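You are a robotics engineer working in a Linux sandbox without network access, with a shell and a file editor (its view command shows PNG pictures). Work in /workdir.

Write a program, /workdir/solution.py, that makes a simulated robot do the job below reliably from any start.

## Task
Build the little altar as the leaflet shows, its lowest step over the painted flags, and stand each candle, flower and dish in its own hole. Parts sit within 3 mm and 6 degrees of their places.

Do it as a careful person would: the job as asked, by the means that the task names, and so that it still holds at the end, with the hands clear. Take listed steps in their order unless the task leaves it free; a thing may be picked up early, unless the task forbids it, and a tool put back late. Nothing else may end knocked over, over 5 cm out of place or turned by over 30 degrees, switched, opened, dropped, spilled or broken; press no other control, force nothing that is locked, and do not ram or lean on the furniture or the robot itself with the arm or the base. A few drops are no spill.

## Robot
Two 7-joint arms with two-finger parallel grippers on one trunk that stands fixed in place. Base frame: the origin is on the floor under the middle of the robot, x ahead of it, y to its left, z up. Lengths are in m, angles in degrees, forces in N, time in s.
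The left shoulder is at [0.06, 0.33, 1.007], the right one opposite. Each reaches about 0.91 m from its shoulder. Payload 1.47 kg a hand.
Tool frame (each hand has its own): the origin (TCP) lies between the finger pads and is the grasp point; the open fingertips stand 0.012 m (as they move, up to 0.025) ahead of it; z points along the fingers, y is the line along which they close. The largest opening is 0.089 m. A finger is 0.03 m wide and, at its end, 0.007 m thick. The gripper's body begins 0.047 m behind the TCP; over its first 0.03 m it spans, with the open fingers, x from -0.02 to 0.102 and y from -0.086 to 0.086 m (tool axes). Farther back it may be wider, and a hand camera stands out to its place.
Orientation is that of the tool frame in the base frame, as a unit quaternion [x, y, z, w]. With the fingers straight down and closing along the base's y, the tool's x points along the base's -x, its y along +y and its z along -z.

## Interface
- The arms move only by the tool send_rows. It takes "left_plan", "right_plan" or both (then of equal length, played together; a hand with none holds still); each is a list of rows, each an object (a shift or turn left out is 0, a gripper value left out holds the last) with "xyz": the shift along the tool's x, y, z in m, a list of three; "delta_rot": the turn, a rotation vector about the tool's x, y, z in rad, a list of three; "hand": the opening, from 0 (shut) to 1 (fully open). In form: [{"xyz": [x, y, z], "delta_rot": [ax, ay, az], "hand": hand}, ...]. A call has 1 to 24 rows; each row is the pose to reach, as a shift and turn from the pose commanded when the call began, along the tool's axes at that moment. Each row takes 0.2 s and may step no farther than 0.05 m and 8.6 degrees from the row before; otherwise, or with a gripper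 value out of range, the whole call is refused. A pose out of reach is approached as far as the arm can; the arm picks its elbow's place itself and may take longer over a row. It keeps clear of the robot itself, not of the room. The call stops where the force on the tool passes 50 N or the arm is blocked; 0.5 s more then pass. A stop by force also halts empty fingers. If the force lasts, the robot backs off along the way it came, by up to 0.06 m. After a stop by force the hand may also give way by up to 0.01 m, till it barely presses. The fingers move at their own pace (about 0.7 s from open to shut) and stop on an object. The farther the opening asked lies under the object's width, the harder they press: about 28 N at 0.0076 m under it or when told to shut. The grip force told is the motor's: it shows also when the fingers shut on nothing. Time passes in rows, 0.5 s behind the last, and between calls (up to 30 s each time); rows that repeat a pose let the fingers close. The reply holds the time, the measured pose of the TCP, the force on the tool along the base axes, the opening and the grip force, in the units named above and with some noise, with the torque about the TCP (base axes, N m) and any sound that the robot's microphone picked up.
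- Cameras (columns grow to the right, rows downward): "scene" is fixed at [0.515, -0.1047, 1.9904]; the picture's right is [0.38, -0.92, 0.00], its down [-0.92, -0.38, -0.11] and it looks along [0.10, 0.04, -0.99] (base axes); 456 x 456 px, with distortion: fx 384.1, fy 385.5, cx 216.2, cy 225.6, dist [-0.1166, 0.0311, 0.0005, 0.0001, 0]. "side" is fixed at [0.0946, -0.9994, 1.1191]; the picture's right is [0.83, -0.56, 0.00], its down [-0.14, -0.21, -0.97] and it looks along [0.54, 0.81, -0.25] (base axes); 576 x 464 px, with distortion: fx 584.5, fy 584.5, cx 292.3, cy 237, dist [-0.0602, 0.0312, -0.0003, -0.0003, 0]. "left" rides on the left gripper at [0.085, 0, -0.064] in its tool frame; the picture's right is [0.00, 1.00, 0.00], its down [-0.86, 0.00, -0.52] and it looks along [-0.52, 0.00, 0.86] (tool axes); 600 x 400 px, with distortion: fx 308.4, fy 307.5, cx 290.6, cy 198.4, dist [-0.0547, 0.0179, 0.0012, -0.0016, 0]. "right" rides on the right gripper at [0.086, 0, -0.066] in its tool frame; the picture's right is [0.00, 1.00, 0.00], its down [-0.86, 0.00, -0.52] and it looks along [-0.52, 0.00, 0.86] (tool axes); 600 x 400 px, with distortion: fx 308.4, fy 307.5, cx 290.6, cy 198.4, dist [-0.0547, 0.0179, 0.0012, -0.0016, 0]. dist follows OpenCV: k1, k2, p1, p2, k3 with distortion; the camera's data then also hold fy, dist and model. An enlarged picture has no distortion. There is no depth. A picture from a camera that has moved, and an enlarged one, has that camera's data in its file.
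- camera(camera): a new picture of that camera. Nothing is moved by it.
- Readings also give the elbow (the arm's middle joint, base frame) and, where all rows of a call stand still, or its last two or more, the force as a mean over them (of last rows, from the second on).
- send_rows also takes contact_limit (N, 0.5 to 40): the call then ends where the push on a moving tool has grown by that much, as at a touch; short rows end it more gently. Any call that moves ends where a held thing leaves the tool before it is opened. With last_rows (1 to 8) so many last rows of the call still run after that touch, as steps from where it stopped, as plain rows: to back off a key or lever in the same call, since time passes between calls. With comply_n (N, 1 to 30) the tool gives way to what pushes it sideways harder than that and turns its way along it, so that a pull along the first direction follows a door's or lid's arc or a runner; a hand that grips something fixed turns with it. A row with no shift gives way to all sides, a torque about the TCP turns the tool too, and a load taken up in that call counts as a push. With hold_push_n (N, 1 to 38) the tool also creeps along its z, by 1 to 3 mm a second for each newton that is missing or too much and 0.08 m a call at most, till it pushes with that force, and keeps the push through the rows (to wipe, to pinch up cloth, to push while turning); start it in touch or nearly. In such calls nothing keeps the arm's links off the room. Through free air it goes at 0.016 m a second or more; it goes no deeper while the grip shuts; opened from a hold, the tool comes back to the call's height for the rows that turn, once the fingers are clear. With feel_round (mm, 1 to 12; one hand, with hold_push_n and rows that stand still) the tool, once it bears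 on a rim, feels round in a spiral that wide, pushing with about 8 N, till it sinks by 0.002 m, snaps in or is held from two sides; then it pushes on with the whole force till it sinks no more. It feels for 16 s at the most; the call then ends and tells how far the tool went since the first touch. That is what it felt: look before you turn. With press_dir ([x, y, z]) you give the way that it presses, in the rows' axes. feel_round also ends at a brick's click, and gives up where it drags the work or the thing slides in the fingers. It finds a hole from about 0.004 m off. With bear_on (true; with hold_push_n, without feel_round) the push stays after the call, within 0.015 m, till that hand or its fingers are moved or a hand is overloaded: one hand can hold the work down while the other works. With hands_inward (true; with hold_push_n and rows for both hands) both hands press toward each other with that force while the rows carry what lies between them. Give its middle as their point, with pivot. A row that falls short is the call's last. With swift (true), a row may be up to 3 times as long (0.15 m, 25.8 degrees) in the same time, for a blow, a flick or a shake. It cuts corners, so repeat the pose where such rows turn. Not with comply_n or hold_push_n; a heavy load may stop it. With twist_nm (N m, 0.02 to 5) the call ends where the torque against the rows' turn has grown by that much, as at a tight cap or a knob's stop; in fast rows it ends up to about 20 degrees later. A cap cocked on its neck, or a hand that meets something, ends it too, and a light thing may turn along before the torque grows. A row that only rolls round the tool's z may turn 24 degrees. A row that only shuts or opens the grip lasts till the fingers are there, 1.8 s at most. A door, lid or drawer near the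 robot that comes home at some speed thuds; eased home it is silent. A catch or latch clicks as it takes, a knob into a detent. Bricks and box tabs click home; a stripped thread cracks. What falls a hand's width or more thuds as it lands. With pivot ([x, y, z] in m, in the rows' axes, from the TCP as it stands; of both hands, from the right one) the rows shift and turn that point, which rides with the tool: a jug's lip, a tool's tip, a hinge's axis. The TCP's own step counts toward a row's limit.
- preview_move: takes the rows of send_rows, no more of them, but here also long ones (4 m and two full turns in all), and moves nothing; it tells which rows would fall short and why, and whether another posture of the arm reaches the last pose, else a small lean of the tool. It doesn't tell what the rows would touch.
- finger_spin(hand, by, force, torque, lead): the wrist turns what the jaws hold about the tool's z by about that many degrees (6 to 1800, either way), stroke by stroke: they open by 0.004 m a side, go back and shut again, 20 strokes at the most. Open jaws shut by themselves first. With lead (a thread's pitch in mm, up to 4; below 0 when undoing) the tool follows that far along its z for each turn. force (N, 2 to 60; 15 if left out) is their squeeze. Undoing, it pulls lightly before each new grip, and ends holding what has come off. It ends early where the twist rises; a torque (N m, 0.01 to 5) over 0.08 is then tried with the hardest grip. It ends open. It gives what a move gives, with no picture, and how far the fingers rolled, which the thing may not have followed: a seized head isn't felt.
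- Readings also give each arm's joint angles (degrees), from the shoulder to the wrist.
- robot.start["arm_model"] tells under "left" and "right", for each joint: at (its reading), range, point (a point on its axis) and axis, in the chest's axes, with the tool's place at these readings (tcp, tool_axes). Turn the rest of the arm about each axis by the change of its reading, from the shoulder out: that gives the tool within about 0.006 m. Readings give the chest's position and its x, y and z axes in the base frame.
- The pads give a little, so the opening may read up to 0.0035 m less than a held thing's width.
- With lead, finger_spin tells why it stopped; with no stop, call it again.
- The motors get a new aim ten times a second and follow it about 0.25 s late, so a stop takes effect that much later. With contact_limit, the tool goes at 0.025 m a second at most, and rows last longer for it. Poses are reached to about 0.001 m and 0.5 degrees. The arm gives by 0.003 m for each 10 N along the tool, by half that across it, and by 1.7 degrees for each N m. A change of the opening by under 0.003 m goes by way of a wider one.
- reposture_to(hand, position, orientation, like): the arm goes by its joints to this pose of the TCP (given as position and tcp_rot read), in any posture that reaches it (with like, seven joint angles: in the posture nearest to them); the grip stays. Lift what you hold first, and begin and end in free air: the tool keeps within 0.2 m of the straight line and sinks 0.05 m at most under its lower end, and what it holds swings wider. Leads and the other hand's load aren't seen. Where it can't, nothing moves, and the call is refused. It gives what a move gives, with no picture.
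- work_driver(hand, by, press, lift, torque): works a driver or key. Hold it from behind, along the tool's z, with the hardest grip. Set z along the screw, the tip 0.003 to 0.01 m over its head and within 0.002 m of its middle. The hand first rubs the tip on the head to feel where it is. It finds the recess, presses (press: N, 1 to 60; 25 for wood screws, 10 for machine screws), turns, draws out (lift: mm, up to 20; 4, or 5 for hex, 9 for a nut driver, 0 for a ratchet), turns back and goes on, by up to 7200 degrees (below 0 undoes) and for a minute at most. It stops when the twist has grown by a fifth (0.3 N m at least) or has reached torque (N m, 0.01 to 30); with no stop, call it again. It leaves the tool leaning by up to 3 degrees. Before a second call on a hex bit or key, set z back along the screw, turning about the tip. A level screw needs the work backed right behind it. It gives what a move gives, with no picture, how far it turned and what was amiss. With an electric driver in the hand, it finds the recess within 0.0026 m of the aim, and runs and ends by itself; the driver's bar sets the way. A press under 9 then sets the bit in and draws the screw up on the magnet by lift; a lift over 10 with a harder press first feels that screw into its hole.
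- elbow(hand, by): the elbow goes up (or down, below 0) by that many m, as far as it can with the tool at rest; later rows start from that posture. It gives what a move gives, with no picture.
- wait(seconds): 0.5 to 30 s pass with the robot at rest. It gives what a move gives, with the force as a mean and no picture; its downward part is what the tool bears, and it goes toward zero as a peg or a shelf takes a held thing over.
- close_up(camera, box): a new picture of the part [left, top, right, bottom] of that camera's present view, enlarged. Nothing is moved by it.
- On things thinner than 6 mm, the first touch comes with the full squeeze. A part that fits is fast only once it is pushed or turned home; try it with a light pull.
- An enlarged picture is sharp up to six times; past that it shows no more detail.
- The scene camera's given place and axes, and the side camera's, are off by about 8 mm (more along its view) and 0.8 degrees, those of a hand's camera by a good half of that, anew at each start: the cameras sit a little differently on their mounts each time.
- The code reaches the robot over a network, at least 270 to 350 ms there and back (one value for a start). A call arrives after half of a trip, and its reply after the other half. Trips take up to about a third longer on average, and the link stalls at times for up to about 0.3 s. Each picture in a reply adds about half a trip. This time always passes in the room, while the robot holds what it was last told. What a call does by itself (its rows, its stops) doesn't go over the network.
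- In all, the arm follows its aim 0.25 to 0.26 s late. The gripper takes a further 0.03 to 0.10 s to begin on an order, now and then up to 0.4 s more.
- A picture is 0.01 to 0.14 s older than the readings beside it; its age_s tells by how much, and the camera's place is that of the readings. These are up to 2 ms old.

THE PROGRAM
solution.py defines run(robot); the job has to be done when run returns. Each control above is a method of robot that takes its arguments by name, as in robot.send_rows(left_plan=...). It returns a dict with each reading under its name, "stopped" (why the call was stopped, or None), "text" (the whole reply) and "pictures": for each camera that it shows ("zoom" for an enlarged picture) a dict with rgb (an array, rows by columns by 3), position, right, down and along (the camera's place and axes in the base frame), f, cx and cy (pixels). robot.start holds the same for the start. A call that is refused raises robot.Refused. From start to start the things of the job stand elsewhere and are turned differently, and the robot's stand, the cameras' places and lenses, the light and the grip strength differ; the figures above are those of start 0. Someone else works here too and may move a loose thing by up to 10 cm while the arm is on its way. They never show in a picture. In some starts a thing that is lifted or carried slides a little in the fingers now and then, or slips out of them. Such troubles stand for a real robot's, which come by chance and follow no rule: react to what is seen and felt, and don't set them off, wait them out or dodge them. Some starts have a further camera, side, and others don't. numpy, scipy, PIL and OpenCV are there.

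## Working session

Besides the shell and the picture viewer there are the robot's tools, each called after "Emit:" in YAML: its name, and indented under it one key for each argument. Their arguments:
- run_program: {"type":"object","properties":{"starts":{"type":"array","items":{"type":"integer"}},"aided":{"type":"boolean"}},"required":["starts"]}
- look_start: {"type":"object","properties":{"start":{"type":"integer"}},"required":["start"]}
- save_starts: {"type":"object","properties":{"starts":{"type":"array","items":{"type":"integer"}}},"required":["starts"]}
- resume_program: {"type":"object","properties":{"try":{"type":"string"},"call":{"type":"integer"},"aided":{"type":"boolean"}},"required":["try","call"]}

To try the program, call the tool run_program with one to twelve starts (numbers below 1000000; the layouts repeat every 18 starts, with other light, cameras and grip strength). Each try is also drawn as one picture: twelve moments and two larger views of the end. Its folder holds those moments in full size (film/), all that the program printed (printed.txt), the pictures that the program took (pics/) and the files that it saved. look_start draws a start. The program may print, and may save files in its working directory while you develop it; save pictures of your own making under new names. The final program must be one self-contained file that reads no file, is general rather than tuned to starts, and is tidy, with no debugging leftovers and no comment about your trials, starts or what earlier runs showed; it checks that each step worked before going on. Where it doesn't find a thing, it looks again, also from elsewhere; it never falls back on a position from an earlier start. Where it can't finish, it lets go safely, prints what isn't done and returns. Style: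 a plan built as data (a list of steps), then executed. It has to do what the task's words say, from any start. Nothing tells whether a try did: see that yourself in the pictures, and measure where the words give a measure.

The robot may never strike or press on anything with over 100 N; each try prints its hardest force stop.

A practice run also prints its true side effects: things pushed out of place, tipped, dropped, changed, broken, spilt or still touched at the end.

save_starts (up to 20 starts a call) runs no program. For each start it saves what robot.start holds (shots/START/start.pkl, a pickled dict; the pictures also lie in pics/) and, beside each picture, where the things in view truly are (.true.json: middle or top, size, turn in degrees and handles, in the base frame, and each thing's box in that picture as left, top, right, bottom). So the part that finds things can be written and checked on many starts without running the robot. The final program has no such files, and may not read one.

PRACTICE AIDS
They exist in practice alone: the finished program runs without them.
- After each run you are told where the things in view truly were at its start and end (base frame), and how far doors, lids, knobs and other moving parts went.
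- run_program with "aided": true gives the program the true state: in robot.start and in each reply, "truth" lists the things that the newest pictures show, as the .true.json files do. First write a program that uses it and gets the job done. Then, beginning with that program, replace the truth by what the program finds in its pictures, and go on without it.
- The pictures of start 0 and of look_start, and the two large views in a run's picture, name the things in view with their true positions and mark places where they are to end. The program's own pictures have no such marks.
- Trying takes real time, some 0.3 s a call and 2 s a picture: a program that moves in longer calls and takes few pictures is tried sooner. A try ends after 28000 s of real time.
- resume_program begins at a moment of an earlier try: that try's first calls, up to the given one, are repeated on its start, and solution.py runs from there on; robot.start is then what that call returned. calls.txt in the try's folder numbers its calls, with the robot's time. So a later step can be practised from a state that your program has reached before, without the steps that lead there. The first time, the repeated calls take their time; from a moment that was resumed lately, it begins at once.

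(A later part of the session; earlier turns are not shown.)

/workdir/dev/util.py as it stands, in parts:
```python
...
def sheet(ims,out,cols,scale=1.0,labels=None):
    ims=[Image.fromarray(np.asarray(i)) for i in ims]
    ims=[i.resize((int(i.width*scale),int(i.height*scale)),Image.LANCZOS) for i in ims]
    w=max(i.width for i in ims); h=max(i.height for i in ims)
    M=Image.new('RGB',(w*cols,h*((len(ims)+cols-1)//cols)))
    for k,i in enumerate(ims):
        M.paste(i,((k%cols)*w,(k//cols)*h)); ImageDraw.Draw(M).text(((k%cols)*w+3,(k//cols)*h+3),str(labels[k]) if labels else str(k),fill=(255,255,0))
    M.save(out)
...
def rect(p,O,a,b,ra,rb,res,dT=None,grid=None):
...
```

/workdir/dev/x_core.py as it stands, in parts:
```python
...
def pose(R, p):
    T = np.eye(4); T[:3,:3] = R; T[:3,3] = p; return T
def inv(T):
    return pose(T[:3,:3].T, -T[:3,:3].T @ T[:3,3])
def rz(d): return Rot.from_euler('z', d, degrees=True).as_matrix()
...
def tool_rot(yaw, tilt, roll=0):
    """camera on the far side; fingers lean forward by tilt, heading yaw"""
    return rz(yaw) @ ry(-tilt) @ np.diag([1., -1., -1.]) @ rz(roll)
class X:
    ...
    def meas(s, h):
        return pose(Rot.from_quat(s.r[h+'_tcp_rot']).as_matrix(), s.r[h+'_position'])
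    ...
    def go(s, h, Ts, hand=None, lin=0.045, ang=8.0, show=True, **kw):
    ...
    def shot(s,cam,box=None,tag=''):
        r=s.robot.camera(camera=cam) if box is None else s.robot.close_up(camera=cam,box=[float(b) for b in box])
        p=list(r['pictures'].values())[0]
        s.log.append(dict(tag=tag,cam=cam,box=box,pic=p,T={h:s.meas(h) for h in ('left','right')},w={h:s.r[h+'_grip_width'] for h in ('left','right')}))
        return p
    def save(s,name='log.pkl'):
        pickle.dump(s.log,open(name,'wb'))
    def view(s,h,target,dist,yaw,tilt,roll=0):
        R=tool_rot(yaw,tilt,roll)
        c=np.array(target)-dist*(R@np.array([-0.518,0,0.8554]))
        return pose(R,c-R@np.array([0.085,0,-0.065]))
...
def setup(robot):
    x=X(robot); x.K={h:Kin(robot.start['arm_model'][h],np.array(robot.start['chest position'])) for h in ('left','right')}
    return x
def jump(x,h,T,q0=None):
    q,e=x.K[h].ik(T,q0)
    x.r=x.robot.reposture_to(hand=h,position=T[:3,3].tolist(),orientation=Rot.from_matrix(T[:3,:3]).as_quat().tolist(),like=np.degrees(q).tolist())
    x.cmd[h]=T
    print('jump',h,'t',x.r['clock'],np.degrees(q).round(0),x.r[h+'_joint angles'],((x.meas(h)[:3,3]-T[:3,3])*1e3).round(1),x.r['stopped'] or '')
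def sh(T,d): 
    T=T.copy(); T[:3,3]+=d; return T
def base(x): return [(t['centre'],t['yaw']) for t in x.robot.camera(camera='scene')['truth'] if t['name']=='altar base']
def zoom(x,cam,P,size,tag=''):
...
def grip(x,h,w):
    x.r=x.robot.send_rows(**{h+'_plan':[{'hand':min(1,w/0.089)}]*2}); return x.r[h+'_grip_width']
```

View /workdir/v/a.png

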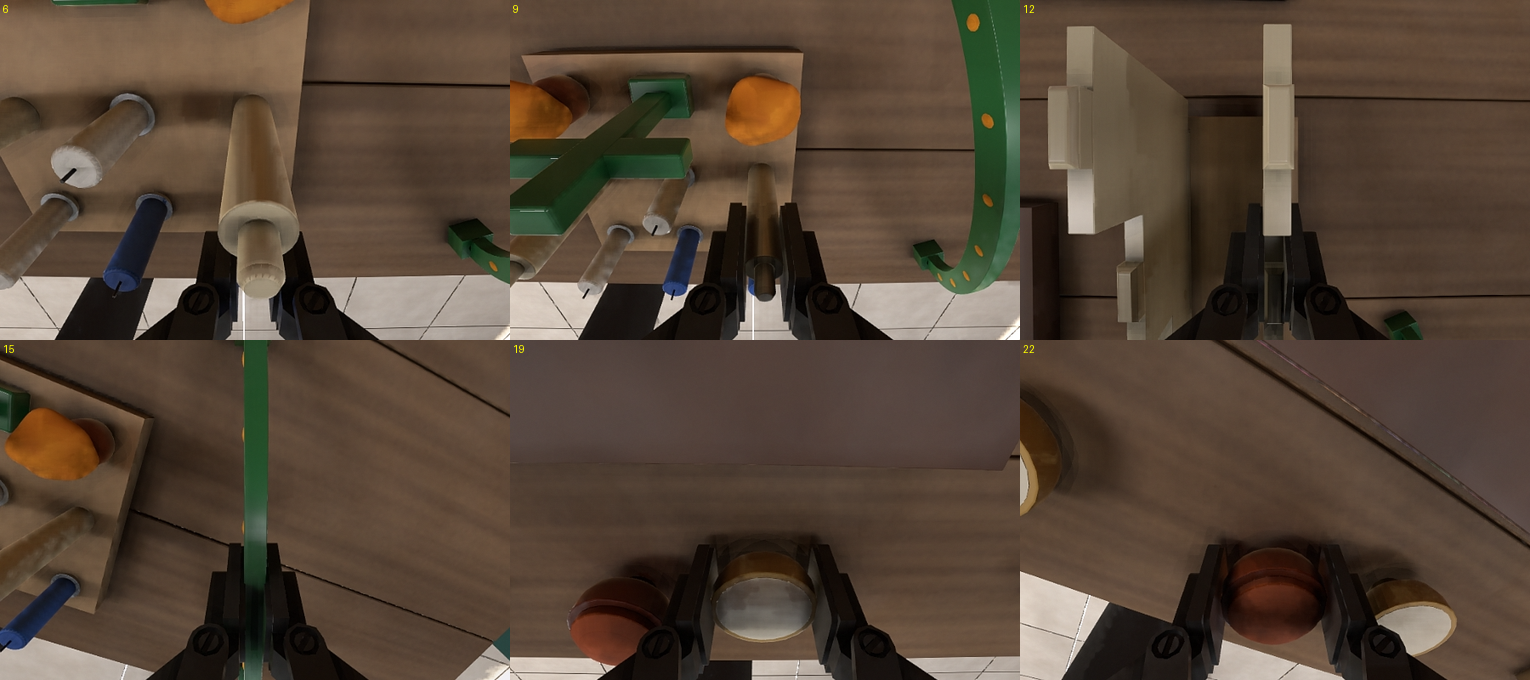

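View /workdir/v/b.png

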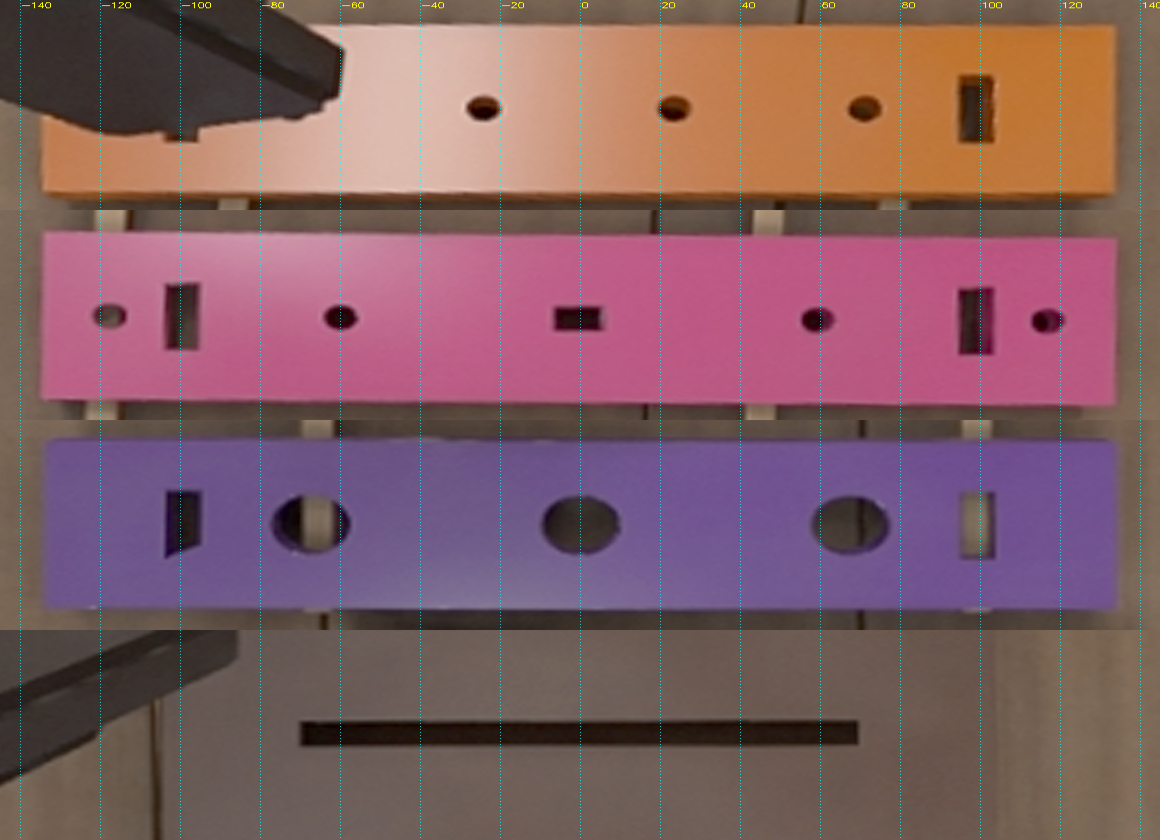

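```bash
cd /workdir
cat > dev/e5.py <<'EOF'
def run(robot):
    x=setup(robot); h='right'
    lh=pose(tool_rot(0,10),[0.5,0.3,1.0]); jump(x,'left',lh)
    home=pose(tool_rot(0,10),[0.5,-0.4,1.05]); jump(x,h,home)
    S=robot.start['pictures']['side']; C=np.array(S['position'])
    P=np.array([0.36,-0.66,1.10]); hd=np.degrees(np.arctan2(*(P-C)[1::-1]))
    jobs=[('cross',[.695,-.32,.85],-90,0,.025,0),('marigold',[.695,-.37,.807],0,10,.042,0)]
    for name,p,yaw,tilt,w,_ in jobs:
        T=pose(tool_rot(yaw,tilt),p); up=sh(T,[0,0,.16])
        x.go(h,[up,sh(T,[0,0,.05])],hand=w/.089,show=False)
        x.go(h,T,lin=0.01,contact_limit=6)
        if x.r['stopped']: x.go(h,up); continue
        print(name,'width',grip(x,h,0),x.r[h+'_grip_force'],x.r[h+'_contact_force'])
        x.go(h,sh(T,[0,0,.02]),lin=0.005,show=False)
        x.go(h,up,show=False)
        x.shot(h,tag=name+' own')
        for y in (hd-90,hd):
            x.go(h,pose(tool_rot(y,tilt),P+[0,0,.05]),show=False)
            zoom(x,'side',P+[0,0,.05-(.03 if name!='cross' else .05)],.16 if name in('cross','post') else .1,name)
        if name=='cross':
            T=pose(tool_rot(-90,0),[.62,-.27+.003,.85]); T=pose(tool_rot(0,0),[.58,-.6,.846]); up=sh(T,[0,0,.2])
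        x.go(h,[up,sh(T,[0,0,.025])],show=False)
        x.go(h,sh(T,[0,0,-.002]),lin=0.005,contact_limit=5)
        grip(x,h,w); x.go(h,up,show=False)
    x.go(h,home,show=False)
    l='left'
    for p,q,yaw in [([.592,.076,.768],[.57,.48,.768],-20),([.584,-.035,.768],[.57,.54,.768],-90),([.594,-.098,.768],[.57,.60,.768],-30)]:
        T=pose(tool_rot(yaw,0),p); U=pose(tool_rot(0,0),q)
        x.go(l,[sh(T,[0,0,.08]),sh(T,[0,0,.04])],hand=.058/.089,show=False); x.go(l,T,lin=.01,contact_limit=6); print(grip(x,l,0))
        x.go(l,[sh(T,[0,0,.06]),sh(U,[0,0,.06]),sh(U,[0,0,.01])],show=False); x.go(l,U,lin=.005,contact_limit=4); grip(x,l,.058); x.go(l,sh(U,[0,0,.1]),show=False)
    x.go(l,lh,show=False)
    T=pose(tool_rot(0,28),[.853,-.272,.822])
    x.go(h,[sh(T,[-.04,0,.13]),sh(T,[0,0,.05])],hand=.3,show=False); x.go(h,T,lin=.01,contact_limit=6); grip(x,h,0)
    G=inv(pose(np.eye(3),[.845,-.272,.76]))@x.meas(h)
    x.go(h,sh(T,[0,0,.06]),lin=.01)
    U=pose(rz(-1),[.7623,-.129,.762])@G
    x.go(h,[sh(U,[0,0,.06]),sh(U,[0,0,.025])]); 
    for i in range(3):
        D=sh(U,[0,0,.022])@inv(x.meas(h)); x.go(h,D@x.cmd[h])
    c=x.cmd[h]
    x.go(h,sh(c,[0,0,-.024]),lin=.002,contact_limit=8); print(base(x))
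    B0=pose(rz(-1),[.764,-.029,.762]); H=inv(B0)@x.meas(h)
    for f in (.25,.5,.75,1):
        B=pose(rz(-1+11*f),np.array([.764,-.029,.762])*(1-f)+f*np.array([.67,-.06,.762]))
        x.go(h,B@H,lin=.006); print(B[:2,3],-91+11*f,x.r[h+'_ft_torque'],base(x))
    grip(x,h,.03); x.go(h,sh(x.cmd[h],[0,0,.1]))
    x.save()
EOF
cat dev/x_core.py dev/e5.py > solution.py; df -h /workdir | tail -1
```

```text
/dev/vda        252G  1.6G   80G   2% /
```

Emit:
run_program:
  starts: [0]
  aided: true

```text
start 0: the program ran to its end; ended at 148 s after 73 calls; force stops 0; side effects: altar gourd2 broken; picture: runs/008_start0/film.png
truly, at the start (base frame, m): altar base middle [0.764, -0.029, 0.751], turned -91.0 degrees; stepped side middle [0.845, -0.272, 0.8], turned -90.0 degrees; stepped side middle [0.845, -0.328, 0.8], turned -90.0 degrees; altar step middle [0.723, 0.167, 0.756], turned 0.0 degrees; altar step middle [0.741, 0.369, 0.756], turned 5.0 degrees; altar step middle [0.776, 0.261, 0.756], turned 2.0 degrees; wooden cross middle [0.695, -0.32, 0.799], turned -90.0 degrees; arch post middle [0.645, -0.27, 0.791], turned -90.0 degrees; potted marigold middle [0.695, -0.27, 0.772], turned -90.0 degrees; altar candle middle [0.645, -0.32, 0.773], turned -90.0 degrees; altar candle middle [0.595, -0.32, 0.773], turned -90.0 degrees; gourd bowl middle [0.592, 0.076, 0.753], turned -71.0 degrees; arch post middle [0.645, -0.37, 0.791], turned -90.0 degrees; potted marigold middle [0.695, -0.37, 0.772], turned -90.0 degrees; altar candle middle [0.595, -0.27, 0.773], turned -90.0 degrees; altar candle middle [0.595, -0.37, 0.773], turned -90.0 degrees
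truly, at the end (base frame, m): altar base middle [0.673, -0.059, 0.751], turned -81.0 degrees; stepped side middle [0.688, -0.158, 0.802], turned -81.0 degrees; stepped side middle [0.845, -0.328, 0.8], turned -90.0 degrees; altar step middle [0.723, 0.167, 0.756], turned 0.0 degrees; altar step middle [0.741, 0.369, 0.756], turned 5.0 degrees; altar step middle [0.776, 0.261, 0.756], turned 2.0 degrees; wooden cross middle [0.58, -0.599, 0.795], turned 0.0 degrees; arch post middle [0.645, -0.27, 0.791], turned -90.0 degrees; potted marigold middle [0.695, -0.27, 0.772], turned -90.0 degrees; altar candle middle [0.645, -0.32, 0.773], turned -90.0 degrees; altar candle middle [0.595, -0.32, 0.773], turned -90.0 degrees; gourd bowl middle [0.569, 0.475, 0.753], turned -52.0 degrees; arch post middle [0.645, -0.37, 0.791], turned -90.0 degrees; potted marigold middle [0.695, -0.371, 0.772], turned -80.0 degrees; altar candle middle [0.595, -0.27, 0.773], turned -90.0 degrees; altar candle middle [0.595, -0.37, 0.773], turned -90.0 degrees
3 0.  0.4] deg [0.   0.11 0.  ] F [-0.3, 0.4, 1.6] w 0.0433 q [-23.7, 35.5, -4.7, 102.1, 4.2, 42.5, -30.6] 
right t 124.2 at [0.8539, -0.2726, 0.8228] err mm [ 0.9 -0.6  0.8] deg [-0.08  0.02 -0.14] F [0.8, -0.2, -0.5] w 0.0265 q [11.9, 60.0, -12.6, 60.9, 13.1, 32.3, -1.2] 
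right t 127.8 at [0.8538, -0.2728, 0.8816] err mm [ 0.8 -0.8 -0.4] deg [ 0.06 -0.09 -0.22] F [0.2, 0.1, -0.3] w 0.0077 q [12.1, 55.3, -13.3, 59.4, 12.1, 38.5, -0.6] 
right t 129.7 at [0.7713, -0.1315, 0.8494] err mm [ 0.1118 -1.7448  0.8   ] deg [-0.22  0.22  0.01] F [0.7, -0.4, -1.0] w 0.0077 q [32.9, 46.0, -20.6, 83.5, 8.9, 26.2, 15.5] 
right t 130.7 at [0.7717, -0.1289, 0.8453] err mm [ 0.6301 -0.892   0.4936] deg [0.11 0.22 0.15] F [0.5, -0.3, -0.9] w 0.0077 q [32.5, 46.5, -20.0, 83.1, 9.3, 26.0, 15.3] 
right t 131.7 at [0.771, -0.1296, 0.8454] err mm [ 0.4416 -0.734   0.2991] deg [-0.06 -0.02 -0.06] F [0.4, -0.3, 0.6] w 0.0077 q [33.0, 46.6, -20.5, 82.9, 8.9, 26.7, 15.7] 
right t 132.7 at [0.7709, -0.1294, 0.8451] err mm [ 0.1507 -0.3809 -0.2021] deg [-0.15  0.09 -0.14] F [0.2, -0.3, -1.0] w 0.0077 q [33.0, 46.4, -20.5, 83.5, 9.0, 25.8, 15.7] 
right t 136.1 at [0.7712, -0.1291, 0.8235] err mm [ 0.4507 -0.0809  2.1979] deg [-0.15  0.09 -0.14] F [0.0, -0.5, 3.3] w 0.0077 q [32.5, 48.6, -19.8, 83.4, 9.3, 23.7, 15.7] 
[([0.764, -0.029, 0.751], -91.0)]
right t 138.2 at [0.7527, -0.1369, 0.824] err mm [ 0.2057 -0.5107  0.5   ] deg [0.12 0.25 0.53] F [2.6, 0.8, -0.3] w 0.0077 q [31.8, 44.2, -18.1, 91.0, 9.3, 19.4, 12.2] 
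[ 0.7405 -0.0368] -88.25 [0.01, -0.03, -0.25] [([0.743, -0.037, 0.751], -89.0)]
right t 140.2 at [0.7339, -0.1433, 0.8241] err mm [0.139  0.1491 0.6   ] deg [0.07 0.14 0.32] F [1.7, 0.3, -0.2] w 0.0077 q [30.6, 40.3, -16.0, 97.2, 9.2, 16.5, 8.2] 
[ 0.717  -0.0445] -85.5 [0.1, -0.11, -0.27] [([0.719, -0.044, 0.751], -86.0)]
right t 142.3 at [0.7159, -0.1493, 0.8249] err mm [0.9109 0.981  1.4   ] deg [0.15 0.42 0.48] F [2.6, 1.3, 1.0] w 0.0077 q [28.9, 36.7, -13.7, 103.1, 9.2, 13.2, 4.4] 
[ 0.6935 -0.0522] -82.75 [0.05, 0.04, -0.28] [([0.697, -0.051, 0.751], -84.0)]
right t 144.4 at [0.6966, -0.1562, 0.8244] err mm [0.4323 0.6871 0.9   ] deg [-0.15  0.09  0.43] F [2.3, 0.2, 0.1] w 0.0077 q [26.9, 33.3, -11.4, 108.6, 9.1, 10.9, 0.7] 
[ 0.67 -0.06] -80 [0.02, 0.02, -0.33] [([0.673, -0.059, 0.751], -81.0)]
right t 147.6 at [0.6948, -0.1574, 0.922] err mm [-1.3677 -0.5129 -1.5   ] deg [ 0.1   0.09 -0.09] F [0.2, 0.4, -0.1] w 0.0296 q [29.2, 22.9, -14.6, 106.6, 5.4, 23.2, 2.4]
```

```bash
cd /workdir
sed 's/ q \[.*\]//; s/deg \[[^]]*\]//' runs/008_start0/printed.txt | cut -c1-130 | sed -n 3,19p; python3 - <<'EOF'
import sys,glob; sys.path.insert(0,'/workdir/dev')
from util import *
L=pickle.load(open('/workdir/runs/008_start0/log.pkl','rb'))
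print([(i,l['tag']) for i,l in enumerate(L)])
def R(i,ra,rb,res,grid=None):
    T=L[i]['T']['right']; p=L[i]['pic']; d=T[:3,3]-p['position']; a=np.array([d[1],-d[0],0]); a/=np.linalg.norm(a)
    return rect(p,T[:3,3],a,[0,0,-1],ra,rb,res,grid=grid)
ims=[R(i,(-35,35),(-10,112),0.2,10) for i in (1,2)]+[R(i,(-25,25),(-5,72),0.13,10) for i in (4,5)]
sheet(ims,'/workdir/v/a.png',4)
fs=sorted(glob.glob('/workdir/runs/008_start0/film/*.png')); print(fs[-5:])
sheet([np.array(Image.open(fs[-1]).convert('RGB')),L[3]['pic']['rgb']],'/workdir/v/b.png',2)
EOF
```

```text
right t 14.2 at [0.6939, -0.3198, 0.85] err mm [-1.1  0.2  0. ]  F [-0.9, -0.4, -0.7] w 0.0246 
cross width 0.0078 27.5 [-1.1, 0.2, 0.4]
right t 31.9 at [0.5802, -0.5994, 0.8461] err mm [0.2 0.6 2.1]  F [-1.0, -0.3, 3.2] w 0.0078 
right t 40.8 at [0.6944, -0.3705, 0.807] err mm [-0.6 -0.5  0. ]  F [-0.2, -0.7, 0.1] w 0.0421 
marigold width 0.0307 27.8 [-1.6, 0.3, -0.4]
right t 59.3 at [0.6954, -0.3708, 0.8069] err mm [ 0.4 -0.8  1.9]  F [-1.8, -0.7, 3.5] w 0.0302 
left t 70.7 at [0.5924, 0.0762, 0.7695] err mm [0.4 0.2 1.5]  F [0.0, 0.1, -0.6] w 0.058 
0.0433
left t 77.1 at [0.5701, 0.4797, 0.7696] err mm [ 0.1 -0.3  1.6]  F [-0.2, -0.2, 2.7] w 0.0433 
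left t 86.0 at [0.5847, -0.0344, 0.7678] err mm [ 0.7  0.6 -0.2]  F [-0.3, 0.6, 0.7] w 0.0579 
0.0433
left t 93.5 at [0.57, 0.5393, 0.7691] err mm [ 0.  -0.7  1.1]  F [0.0, 0.3, -0.2] w 0.0433 
left t 104.4 at [0.5942, -0.0978, 0.7682] err mm [0.2 0.2 0.2]  F [-0.3, 0.7, 0.0] w 0.0576 
0.0433
left t 112.7 at [0.5703, 0.6, 0.7684] err mm [0.3 0.  0.4]  F [-0.3, 0.4, 1.6] w 0.0433 
right t 124.2 at [0.8539, -0.2726, 0.8228] err mm [ 0.9 -0.6  0.8]  F [0.8, -0.2, -0.5] w 0.0265 
right t 127.8 at [0.8538, -0.2728, 0.8816] err mm [ 0.8 -0.8 -0.4]  F [0.2, 0.1, -0.3] w 0.0077 
[(0, 'cross own'), (1, 'cross'), (2, 'cross'), (3, 'marigold own'), (4, 'marigold'), (5, 'marigold')]
['/workdir/runs/008_start0/film/07_111s.png', '/workdir/runs/008_start0/film/08_126s.png', '/workdir/runs/008_start0/film/09_138s.png', '/workdir/runs/008_start0/film/10_143s.png', '/workdir/runs/008_start0/film/11_148s.png']
```

View /workdir/v/a.png

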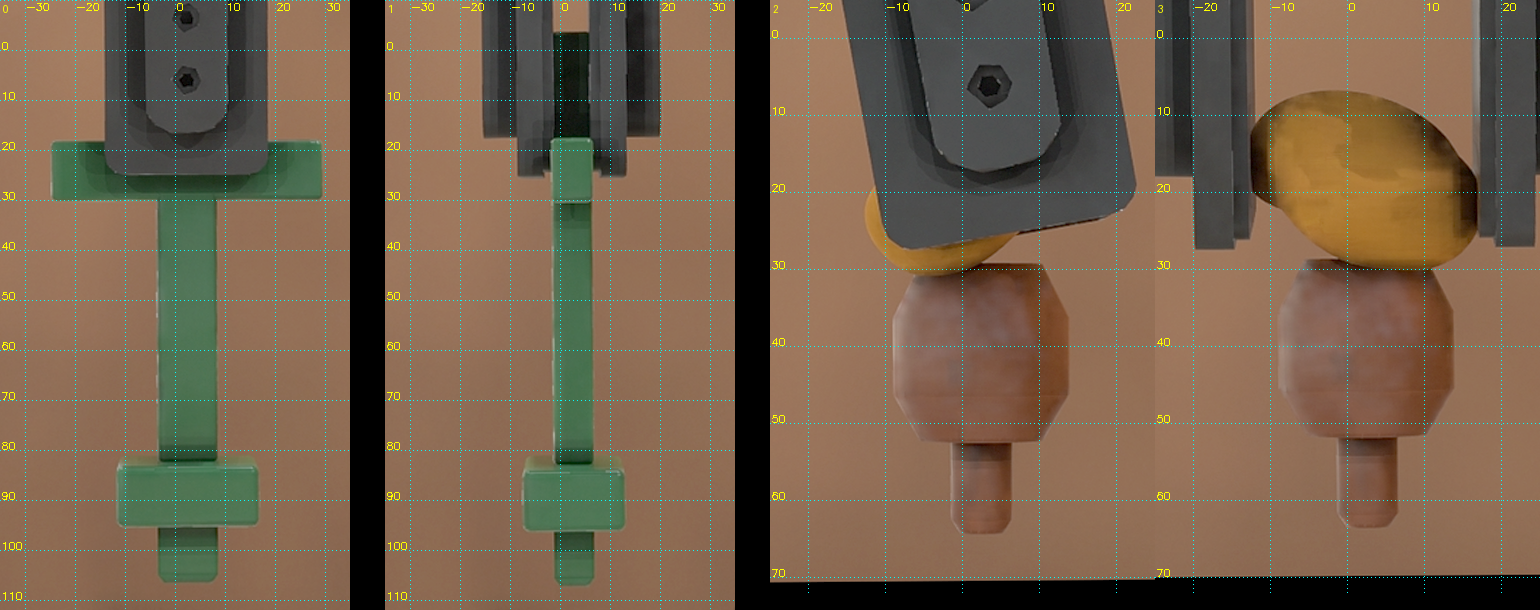

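View /workdir/v/b.png

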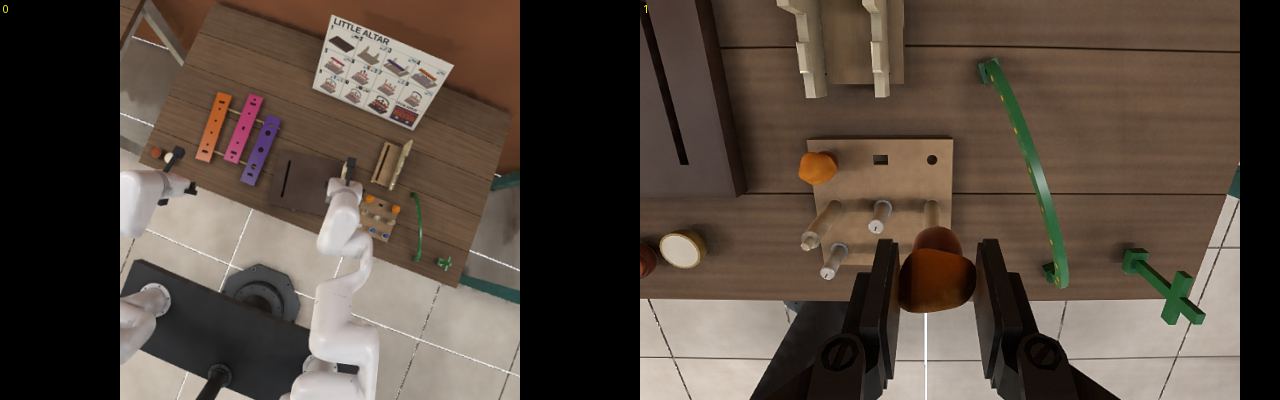

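```bash
cd /workdir
cat > dev/e6.py <<'EOF'
def run(robot):
    x=setup(robot)
    park={h:pose(tool_rot(0,10),[0.42,s*0.42,1.05]) for h,s in (('left',1),('right',-1))}
    for h in park: jump(x,h,park[h])
    for y in (.3,-.03,-.36): zoom(x,'scene',[.73,y,.76],.6,'scene')
    for h,s,P in (('right',-1,[.72,-.27,.76]),('left',1,[.72,.16,.76])):
        for yaw,tilt,d in [(0,31,.38),(-10,52,.32),(-55,33,.32),(-100,12,.33),(35,28,.33)]:
            x.go(h,x.view(h,P,d,s*yaw,tilt)); x.r=robot.wait(seconds=0.5)
            x.shot(h,tag='cal')
        x.go(h,park[h])
    x.save()
EOF
cat dev/x_core.py dev/e6.py > solution.py
```

```text
(no output)
```

Emit:
run_program:
  starts: [0,2,5,9,12,17,21,33,52,67]
  aided: true

```text
start 0: the program ran to its end; ended at 61 s after 37 calls; force stops 0; side effects: none; picture: runs/009_start0/film.png
truly, at the start (base frame, m): altar base middle [0.764, -0.029, 0.751], turned -91.0 degrees; stepped side middle [0.845, -0.272, 0.8], turned -90.0 degrees; stepped side middle [0.845, -0.328, 0.8], turned -90.0 degrees; altar step middle [0.723, 0.167, 0.756], turned 0.0 degrees; altar step middle [0.741, 0.369, 0.756], turned 5.0 degrees; altar step middle [0.776, 0.261, 0.756], turned 2.0 degrees; wooden cross middle [0.695, -0.32, 0.799], turned -90.0 degrees; arch post middle [0.645, -0.27, 0.791], turned -90.0 degrees; potted marigold middle [0.695, -0.27, 0.772], turned -90.0 degrees; altar candle middle [0.645, -0.32, 0.773], turned -90.0 degrees; altar candle middle [0.595, -0.32, 0.773], turned -90.0 degrees; gourd bowl middle [0.592, 0.076, 0.753], turned -71.0 degrees; arch post middle [0.645, -0.37, 0.791], turned -90.0 degrees; potted marigold middle [0.695, -0.37, 0.772], turned -90.0 degrees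; altar candle middle [0.595, -0.27, 0.773], turned -90.0 degrees; altar candle middle [0.595, -0.37, 0.773], turned -90.0 degrees
truly, at the end (base frame, m): altar base middle [0.764, -0.029, 0.751], turned -91.0 degrees; stepped side middle [0.845, -0.272, 0.8], turned -90.0 degrees; stepped side middle [0.845, -0.328, 0.8], turned -90.0 degrees; altar step middle [0.723, 0.167, 0.756], turned 0.0 degrees; altar step middle [0.741, 0.369, 0.756], turned 5.0 degrees; altar step middle [0.776, 0.261, 0.756], turned 2.0 degrees; wooden cross middle [0.695, -0.32, 0.799], turned -90.0 degrees; arch post middle [0.645, -0.27, 0.791], turned -90.0 degrees; potted marigold middle [0.695, -0.27, 0.772], turned -90.0 degrees; altar candle middle [0.645, -0.32, 0.773], turned -90.0 degrees; altar candle middle [0.595, -0.32, 0.773], turned -90.0 degrees; gourd bowl middle [0.592, 0.076, 0.753], turned -71.0 degrees; arch post middle [0.645, -0.37, 0.791], turned -90.0 degrees; potted marigold middle [0.695, -0.37, 0.772], turned -90.0 degrees; altar candle middle [0.595, -0.27, 0.773], turned -90.0 degrees; altar candle middle [0.595, -0.37, 0.773], turned -90.0 degrees
jump left t 3.3 [-16. -29.   0. 133.   3.  66. -17.] [-13.9, -29.2, -1.3, 133.3, 2.2, 66.2, -15.9] [-0.3 -0.2  0.4] 
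jump right t 7.2 [-16. -29.   0. 133.   3.  66. -17.] [-14.2, -29.1, -1.1, 133.2, 2.3, 66.3, -16.0] [-0.4  0.1  0. ] 
right t 10.8 at [0.6826, -0.2701, 1.0433] err mm [ 0.6711 -0.1     2.7901] deg [-0.03 -0.15  0.11] F [-0.7, -0.2, 0.7] w 0.0889 q [-6.0, 7.9, 12.8, 107.1, -8.7, 34.9, 12.2] 
right t 15.1 at [0.6046, -0.2924, 0.9529] err mm [-2.3844 -2.4723  0.7545] deg [-0.09 -0.12 -0.12] F [0.6, 0.9, 0.1] w 0.0889 q [-71.0, 6.3, 71.1, 146.6, -12.0, -20.0, 0.2] 
right t 19.2 at [0.6944, -0.3079, 0.9808] err mm [ 0.7561 -0.2597  1.7609] deg [ 0.36  0.16 -0.21] F [0.1, -0.8, -0.5] w 0.0889 q [-63.5, 50.5, 78.4, 96.3, -29.0, 50.0, -41.3] 
right t 23.3 at [0.7128, -0.2309, 0.9909] err mm [-0.4474  0.8042  0.4982] deg [0.07 0.07 0.14] F [-0.7, 0.0, 0.5] w 0.0889 q [-21.8, 57.4, 66.1, 48.9, -38.8, 92.9, -77.0] 
right t 29.2 at [0.6989, -0.2547, 0.9918] err mm [ 0.3022  0.3141 -0.395 ] deg [0.01 0.15 0.04] F [0.1, -0.2, 0.6] w 0.0889 q [-22.9, 25.5, 43.6, 93.3, -47.5, 57.2, 73.2] 
right t 33.4 at [0.4191, -0.4215, 1.0497] err mm [-0.9 -1.5 -0.3] deg [0.22 0.33 0.13] F [-1.0, -0.2, -0.4] w 0.0889 q [-39.6, -31.2, 18.6, 133.1, 14.8, 67.8, -27.1] 
left t 36.0 at [0.6818, 0.1581, 1.0409] err mm [-0.1289 -1.9     0.3901] deg [ 0.03 -0.15 -0.11] F [0.1, -0.2, 0.1] w 0.089 q [-0.9, 13.0, 20.3, 100.8, -21.6, 39.1, 31.3] 
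left t 39.7 at [0.605, 0.1801, 0.9514] err mm [-1.9844  0.1723 -0.7455] deg [ 0.05  0.15 -0.02] F [0.8, 0.3, 0.1] w 0.089 q [0.4, 5.7, 9.4, 122.7, -131.4, 0.7, 130.5] 
left t 45.1 at [0.6934, 0.1983, 0.9785] err mm [-0.2439  0.6597 -0.5391] deg [0.05 0.11 0.07] F [0.9, 0.2, 0.7] w 0.089 q [-54.5, 58.2, 84.4, 97.0, -47.2, 50.1, -21.3] 
left t 49.8 at [0.7147, 0.1218, 0.991] err mm [1.4526 0.0958 0.5982] deg [ 0.16 -0.03 -0.11] F [-0.2, 0.5, -0.2] w 0.089 q [-2.9, 64.5, 70.0, 30.8, -48.5, 98.5, -71.2] 
left t 56.5 at [0.6987, 0.1459, 0.9924] err mm [0.1022 0.8859 0.205 ] deg [-0.23  0.18 -0.21] F [-0.3, -0.2, -0.5] w 0.089 q [-12.8, 36.1, 51.5, 81.7, -57.4, 70.3, 83.9] 
left t 61.1 at [0.421, 0.4196, 1.0471] err mm [ 1.  -0.4 -2.9] deg [-0.12  0.21  0.1 ] F [0.4, 0.8, 0.4] w 0.089 q [-44.9, -32.0, 23.2, 133.0, 17.5, 68.1, -29.3]

start 2: the program ran to its end; ended at 64 s after 37 calls; force stops 0; side effects: none; picture: runs/009_start2/film.png
truly, at the start (base frame, m): altar base middle [0.796, -0.053, 0.751], turned -103.0 degrees; stepped side middle [0.845, -0.272, 0.8], turned -90.0 degrees; stepped side middle [0.845, -0.328, 0.8], turned -90.0 degrees; altar step middle [0.742, 0.174, 0.756], turned -3.0 degrees; altar step middle [0.683, 0.344, 0.754], turned 2.0 degrees; altar step middle [0.779, 0.26, 0.756], turned 1.0 degrees; wooden cross middle [0.695, -0.32, 0.799], turned -90.0 degrees; arch post middle [0.645, -0.27, 0.791], turned -90.0 degrees; potted marigold middle [0.695, -0.27, 0.772], turned -90.0 degrees; altar candle middle [0.645, -0.32, 0.773], turned -90.0 degrees; altar candle middle [0.595, -0.32, 0.773], turned -90.0 degrees; gourd bowl middle [0.562, 0.067, 0.753], turned -83.0 degrees; arch post middle [0.645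, -0.37, 0.791], turned -90.0 degrees; potted marigold middle [0.695, -0.37, 0.772], turned -90.0 degrees; altar candle middle [0.595, -0.27, 0.773], turned -90.0 degrees; altar candle middle [0.595, -0.37, 0.773], turned -90.0 degrees
truly, at the end (base frame, m): altar base middle [0.796, -0.053, 0.751], turned -103.0 degrees; stepped side middle [0.845, -0.272, 0.8], turned -90.0 degrees; stepped side middle [0.845, -0.328, 0.8], turned -90.0 degrees; altar step middle [0.742, 0.174, 0.756], turned -3.0 degrees; altar step middle [0.683, 0.344, 0.754], turned 2.0 degrees; altar step middle [0.779, 0.26, 0.756], turned 1.0 degrees; wooden cross middle [0.695, -0.32, 0.799], turned -90.0 degrees; arch post middle [0.645, -0.27, 0.791], turned -90.0 degrees; potted marigold middle [0.695, -0.27, 0.772], turned -90.0 degrees; altar candle middle [0.645, -0.32, 0.773], turned -90.0 degrees; altar candle middle [0.595, -0.32, 0.773], turned -90.0 degrees; gourd bowl middle [0.562, 0.067, 0.753], turned -83.0 degrees; arch post middle [0.645, -0.37, 0.791], turned -90.0 degrees; potted marigold middle [0.695, -0.37, 0.772], turned -90.0 degrees; altar candle middle [0.595, -0.27, 0.773], turned -90.0 degrees; altar candle middle [0.595, -0.37, 0.773], turned -90.0 degrees
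jump left t 3.6 [-16. -29.   0. 133.   3.  66. -17.] [-15.4, -29.0, -0.1, 133.1, 2.8, 66.3, -16.5] [ 0.4  0.1 -0.1] 
jump right t 7.6 [-16. -29.   0. 133.   3.  66. -17.] [-14.4, -29.2, -1.0, 133.3, 2.5, 66.1, -16.2] [-0.1  0.7  0.5] 
right t 11.7 at [0.6805, -0.2694, 1.0411] err mm [-1.4289  0.6     0.5901] deg [-0.03 -0.4   0.11] F [0.4, 0.2, 1.1] w 0.089 q [-6.2, 7.7, 13.1, 107.6, -8.8, 34.8, 12.2] 
right t 16.1 at [0.6069, -0.2897, 0.9521] err mm [-0.0844  0.2277 -0.0455] deg [ 0.02 -0.21 -0.07] F [0.2, 0.4, 0.9] w 0.089 q [-74.8, 10.2, 80.5, 146.3, 7.9, -19.8, -18.2] 
right t 20.5 at [0.6941, -0.3079, 0.9795] err mm [ 0.4561 -0.2597  0.4609] deg [-0.02  0.09 -0.17] F [0.1, 0.5, 0.6] w 0.089 q [-60.1, 40.9, 69.5, 97.7, -14.1, 46.0, -50.2] 
right t 24.9 at [0.7125, -0.2315, 0.9902] err mm [-0.7474  0.2042 -0.2018] deg [0.06 0.23 0.13] F [0.4, 0.3, 0.1] w 0.089 q [-20.1, 54.0, 57.5, 49.8, -31.1, 90.5, -79.4] 
right t 31.3 at [0.6991, -0.2548, 0.9927] err mm [0.5022 0.2141 0.505 ] deg [-0.13 -0.04 -0.14] F [0.1, 0.4, -0.3] w 0.089 q [-13.4, 22.4, 31.1, 93.7, -40.9, 54.3, 69.8] 
right t 35.7 at [0.4197, -0.4194, 1.05] err mm [-0.3  0.6  0. ] deg [0.22 0.44 0.13] F [0.8, 0.3, -0.5] w 0.089 q [-28.2, -29.9, 10.1, 133.3, 9.3, 66.6, -21.9] 
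left t 38.4 at [0.682, 0.1599, 1.0417] err mm [ 0.0711 -0.1     1.1901] deg [ 0.06 -0.26 -0.22] F [-0.1, -1.0, 0.1] w 0.089 q [-2.4, 13.0, 21.8, 100.6, -21.8, 39.6, 31.3] 
left t 42.4 at [0.6065, 0.1798, 0.9528] err mm [-0.4844 -0.1277  0.6545] deg [-0.37 -0.09  0.02] F [-0.4, -0.7, 0.2] w 0.089 q [-1.2, 6.0, 10.7, 122.2, -130.3, -0.1, 129.0] 
left t 48.1 at [0.6935, 0.1969, 0.9793] err mm [-0.1439 -0.7403  0.2609] deg [0.02 0.09 0.17] F [0.2, 0.2, -0.6] w 0.089 q [-54.4, 58.4, 84.7, 97.0, -47.6, 50.3, -21.1] 
left t 52.7 at [0.7136, 0.1222, 0.9904] err mm [ 0.3526  0.4958 -0.0018] deg [-0.1  -0.09  0.02] F [-0.2, 0.8, -1.2] w 0.089 q [-3.3, 64.4, 70.3, 31.4, -48.8, 98.5, -71.0] 
left t 59.0 at [0.6987, 0.1451, 0.9925] err mm [0.1022 0.0859 0.305 ] deg [-0.15  0.1   0.07] F [0.4, 0.2, 0.4] w 0.089 q [-13.7, 37.1, 53.4, 81.3, -58.7, 71.3, 84.2] 
left t 64.0 at [0.4189, 0.4194, 1.0497] err mm [-1.1 -0.6 -0.3] deg [-0.22  0.33 -0.13] F [-0.3, -0.7, 0.1] w 0.089 q [-121.3, 56.1, 131.4, 130.2, -42.6, 84.0, 23.9]

start 5: the program ran to its end; ended at 63 s after 37 calls; force stops 0; side effects: none; picture: runs/009_start5/film.png
truly, at the start (base frame, m): altar base middle [0.775, -0.053, 0.751], turned -78.0 degrees; stepped side middle [0.845, -0.272, 0.8], turned -90.0 degrees; stepped side middle [0.845, -0.328, 0.8], turned -90.0 degrees; altar step middle [0.758, 0.167, 0.756], turned 4.0 degrees; altar step middle [0.76, 0.393, 0.754], turned -4.0 degrees; altar step middle [0.72, 0.299, 0.756], turned -1.0 degrees; wooden cross middle [0.695, -0.32, 0.799], turned -90.0 degrees; arch post middle [0.645, -0.27, 0.791], turned -90.0 degrees; potted marigold middle [0.695, -0.27, 0.772], turned -90.0 degrees; altar candle middle [0.645, -0.32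, 0.773], turned -90.0 degrees; altar candle middle [0.595, -0.32, 0.773], turned -90.0 degrees; gourd bowl middle [0.602, 0.009, 0.753], turned -79.0 degrees; arch post middle [0.645, -0.37, 0.791], turned -90.0 degrees; potted marigold middle [0.695, -0.37, 0.772], turned -90.0 degrees; altar candle middle [0.595, -0.27, 0.773], turned -90.0 degrees; altar candle middle [0.595, -0.37, 0.773], turned -90.0 degrees
truly, at the end (base frame, m): altar base middle [0.775, -0.053, 0.751], turned -78.0 degrees; stepped side middle [0.845, -0.272, 0.8], turned -90.0 degrees; stepped side middle [0.845, -0.328, 0.8], turned -90.0 degrees; altar step middle [0.758, 0.167, 0.756], turned 4.0 degrees; altar step middle [0.76, 0.393, 0.754], turned -4.0 degrees; altar step middle [0.72, 0.299, 0.756], turned -1.0 degrees; wooden cross middle [0.695, -0.32, 0.799], turned -90.0 degrees; arch post middle [0.645, -0.27, 0.791], turned -90.0 degrees; potted marigold middle [0.695, -0.27, 0.772], turned -90.0 degrees; altar candle middle [0.645, -0.32, 0.773], turned -90.0 degrees; altar candle middle [0.595, -0.32, 0.773], turned -90.0 degrees; gourd bowl middle [0.602, 0.009, 0.753], turned -79.0 degrees; arch post middle [0.645, -0.37, 0.791], turned -90.0 degrees; potted marigold middle [0.695, -0.37, 0.772], turned -90.0 degrees; altar candle middle [0.595, -0.27, 0.773], turned -90.0 degrees; altar candle middle [0.595, -0.37, 0.773], turned -90.0 degrees
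jump left t 3.5 [-16. -29.   0. 133.   3.  66. -16.] [-13.9, -28.9, -1.3, 133.1, 2.2, 66.3, -15.9] [ 0.3  0.  -0.5] 
jump right t 7.5 [-16. -29.   0. 133.   3.  66. -17.] [-14.9, -29.2, -0.6, 133.3, 2.6, 66.2, -16.4] [-0.3 -0.1  0.5] 
right t 11.9 at [0.6812, -0.2727, 1.0358] err mm [-0.7289 -2.7    -4.7099] deg [-0.11 -0.04 -0.03] F [0.9, 0.2, 0.5] w 0.0887 q [-6.7, 7.8, 13.3, 108.5, -9.2, 33.4, 12.3] 
right t 16.1 at [0.6052, -0.2917, 0.9506] err mm [-1.7844 -1.7723 -1.5455] deg [ 0.27 -0.09 -0.07] F [0.6, 0.0, 0.5] w 0.0887 q [-75.6, 10.9, 80.9, 146.7, 7.5, -20.4, -18.6] 
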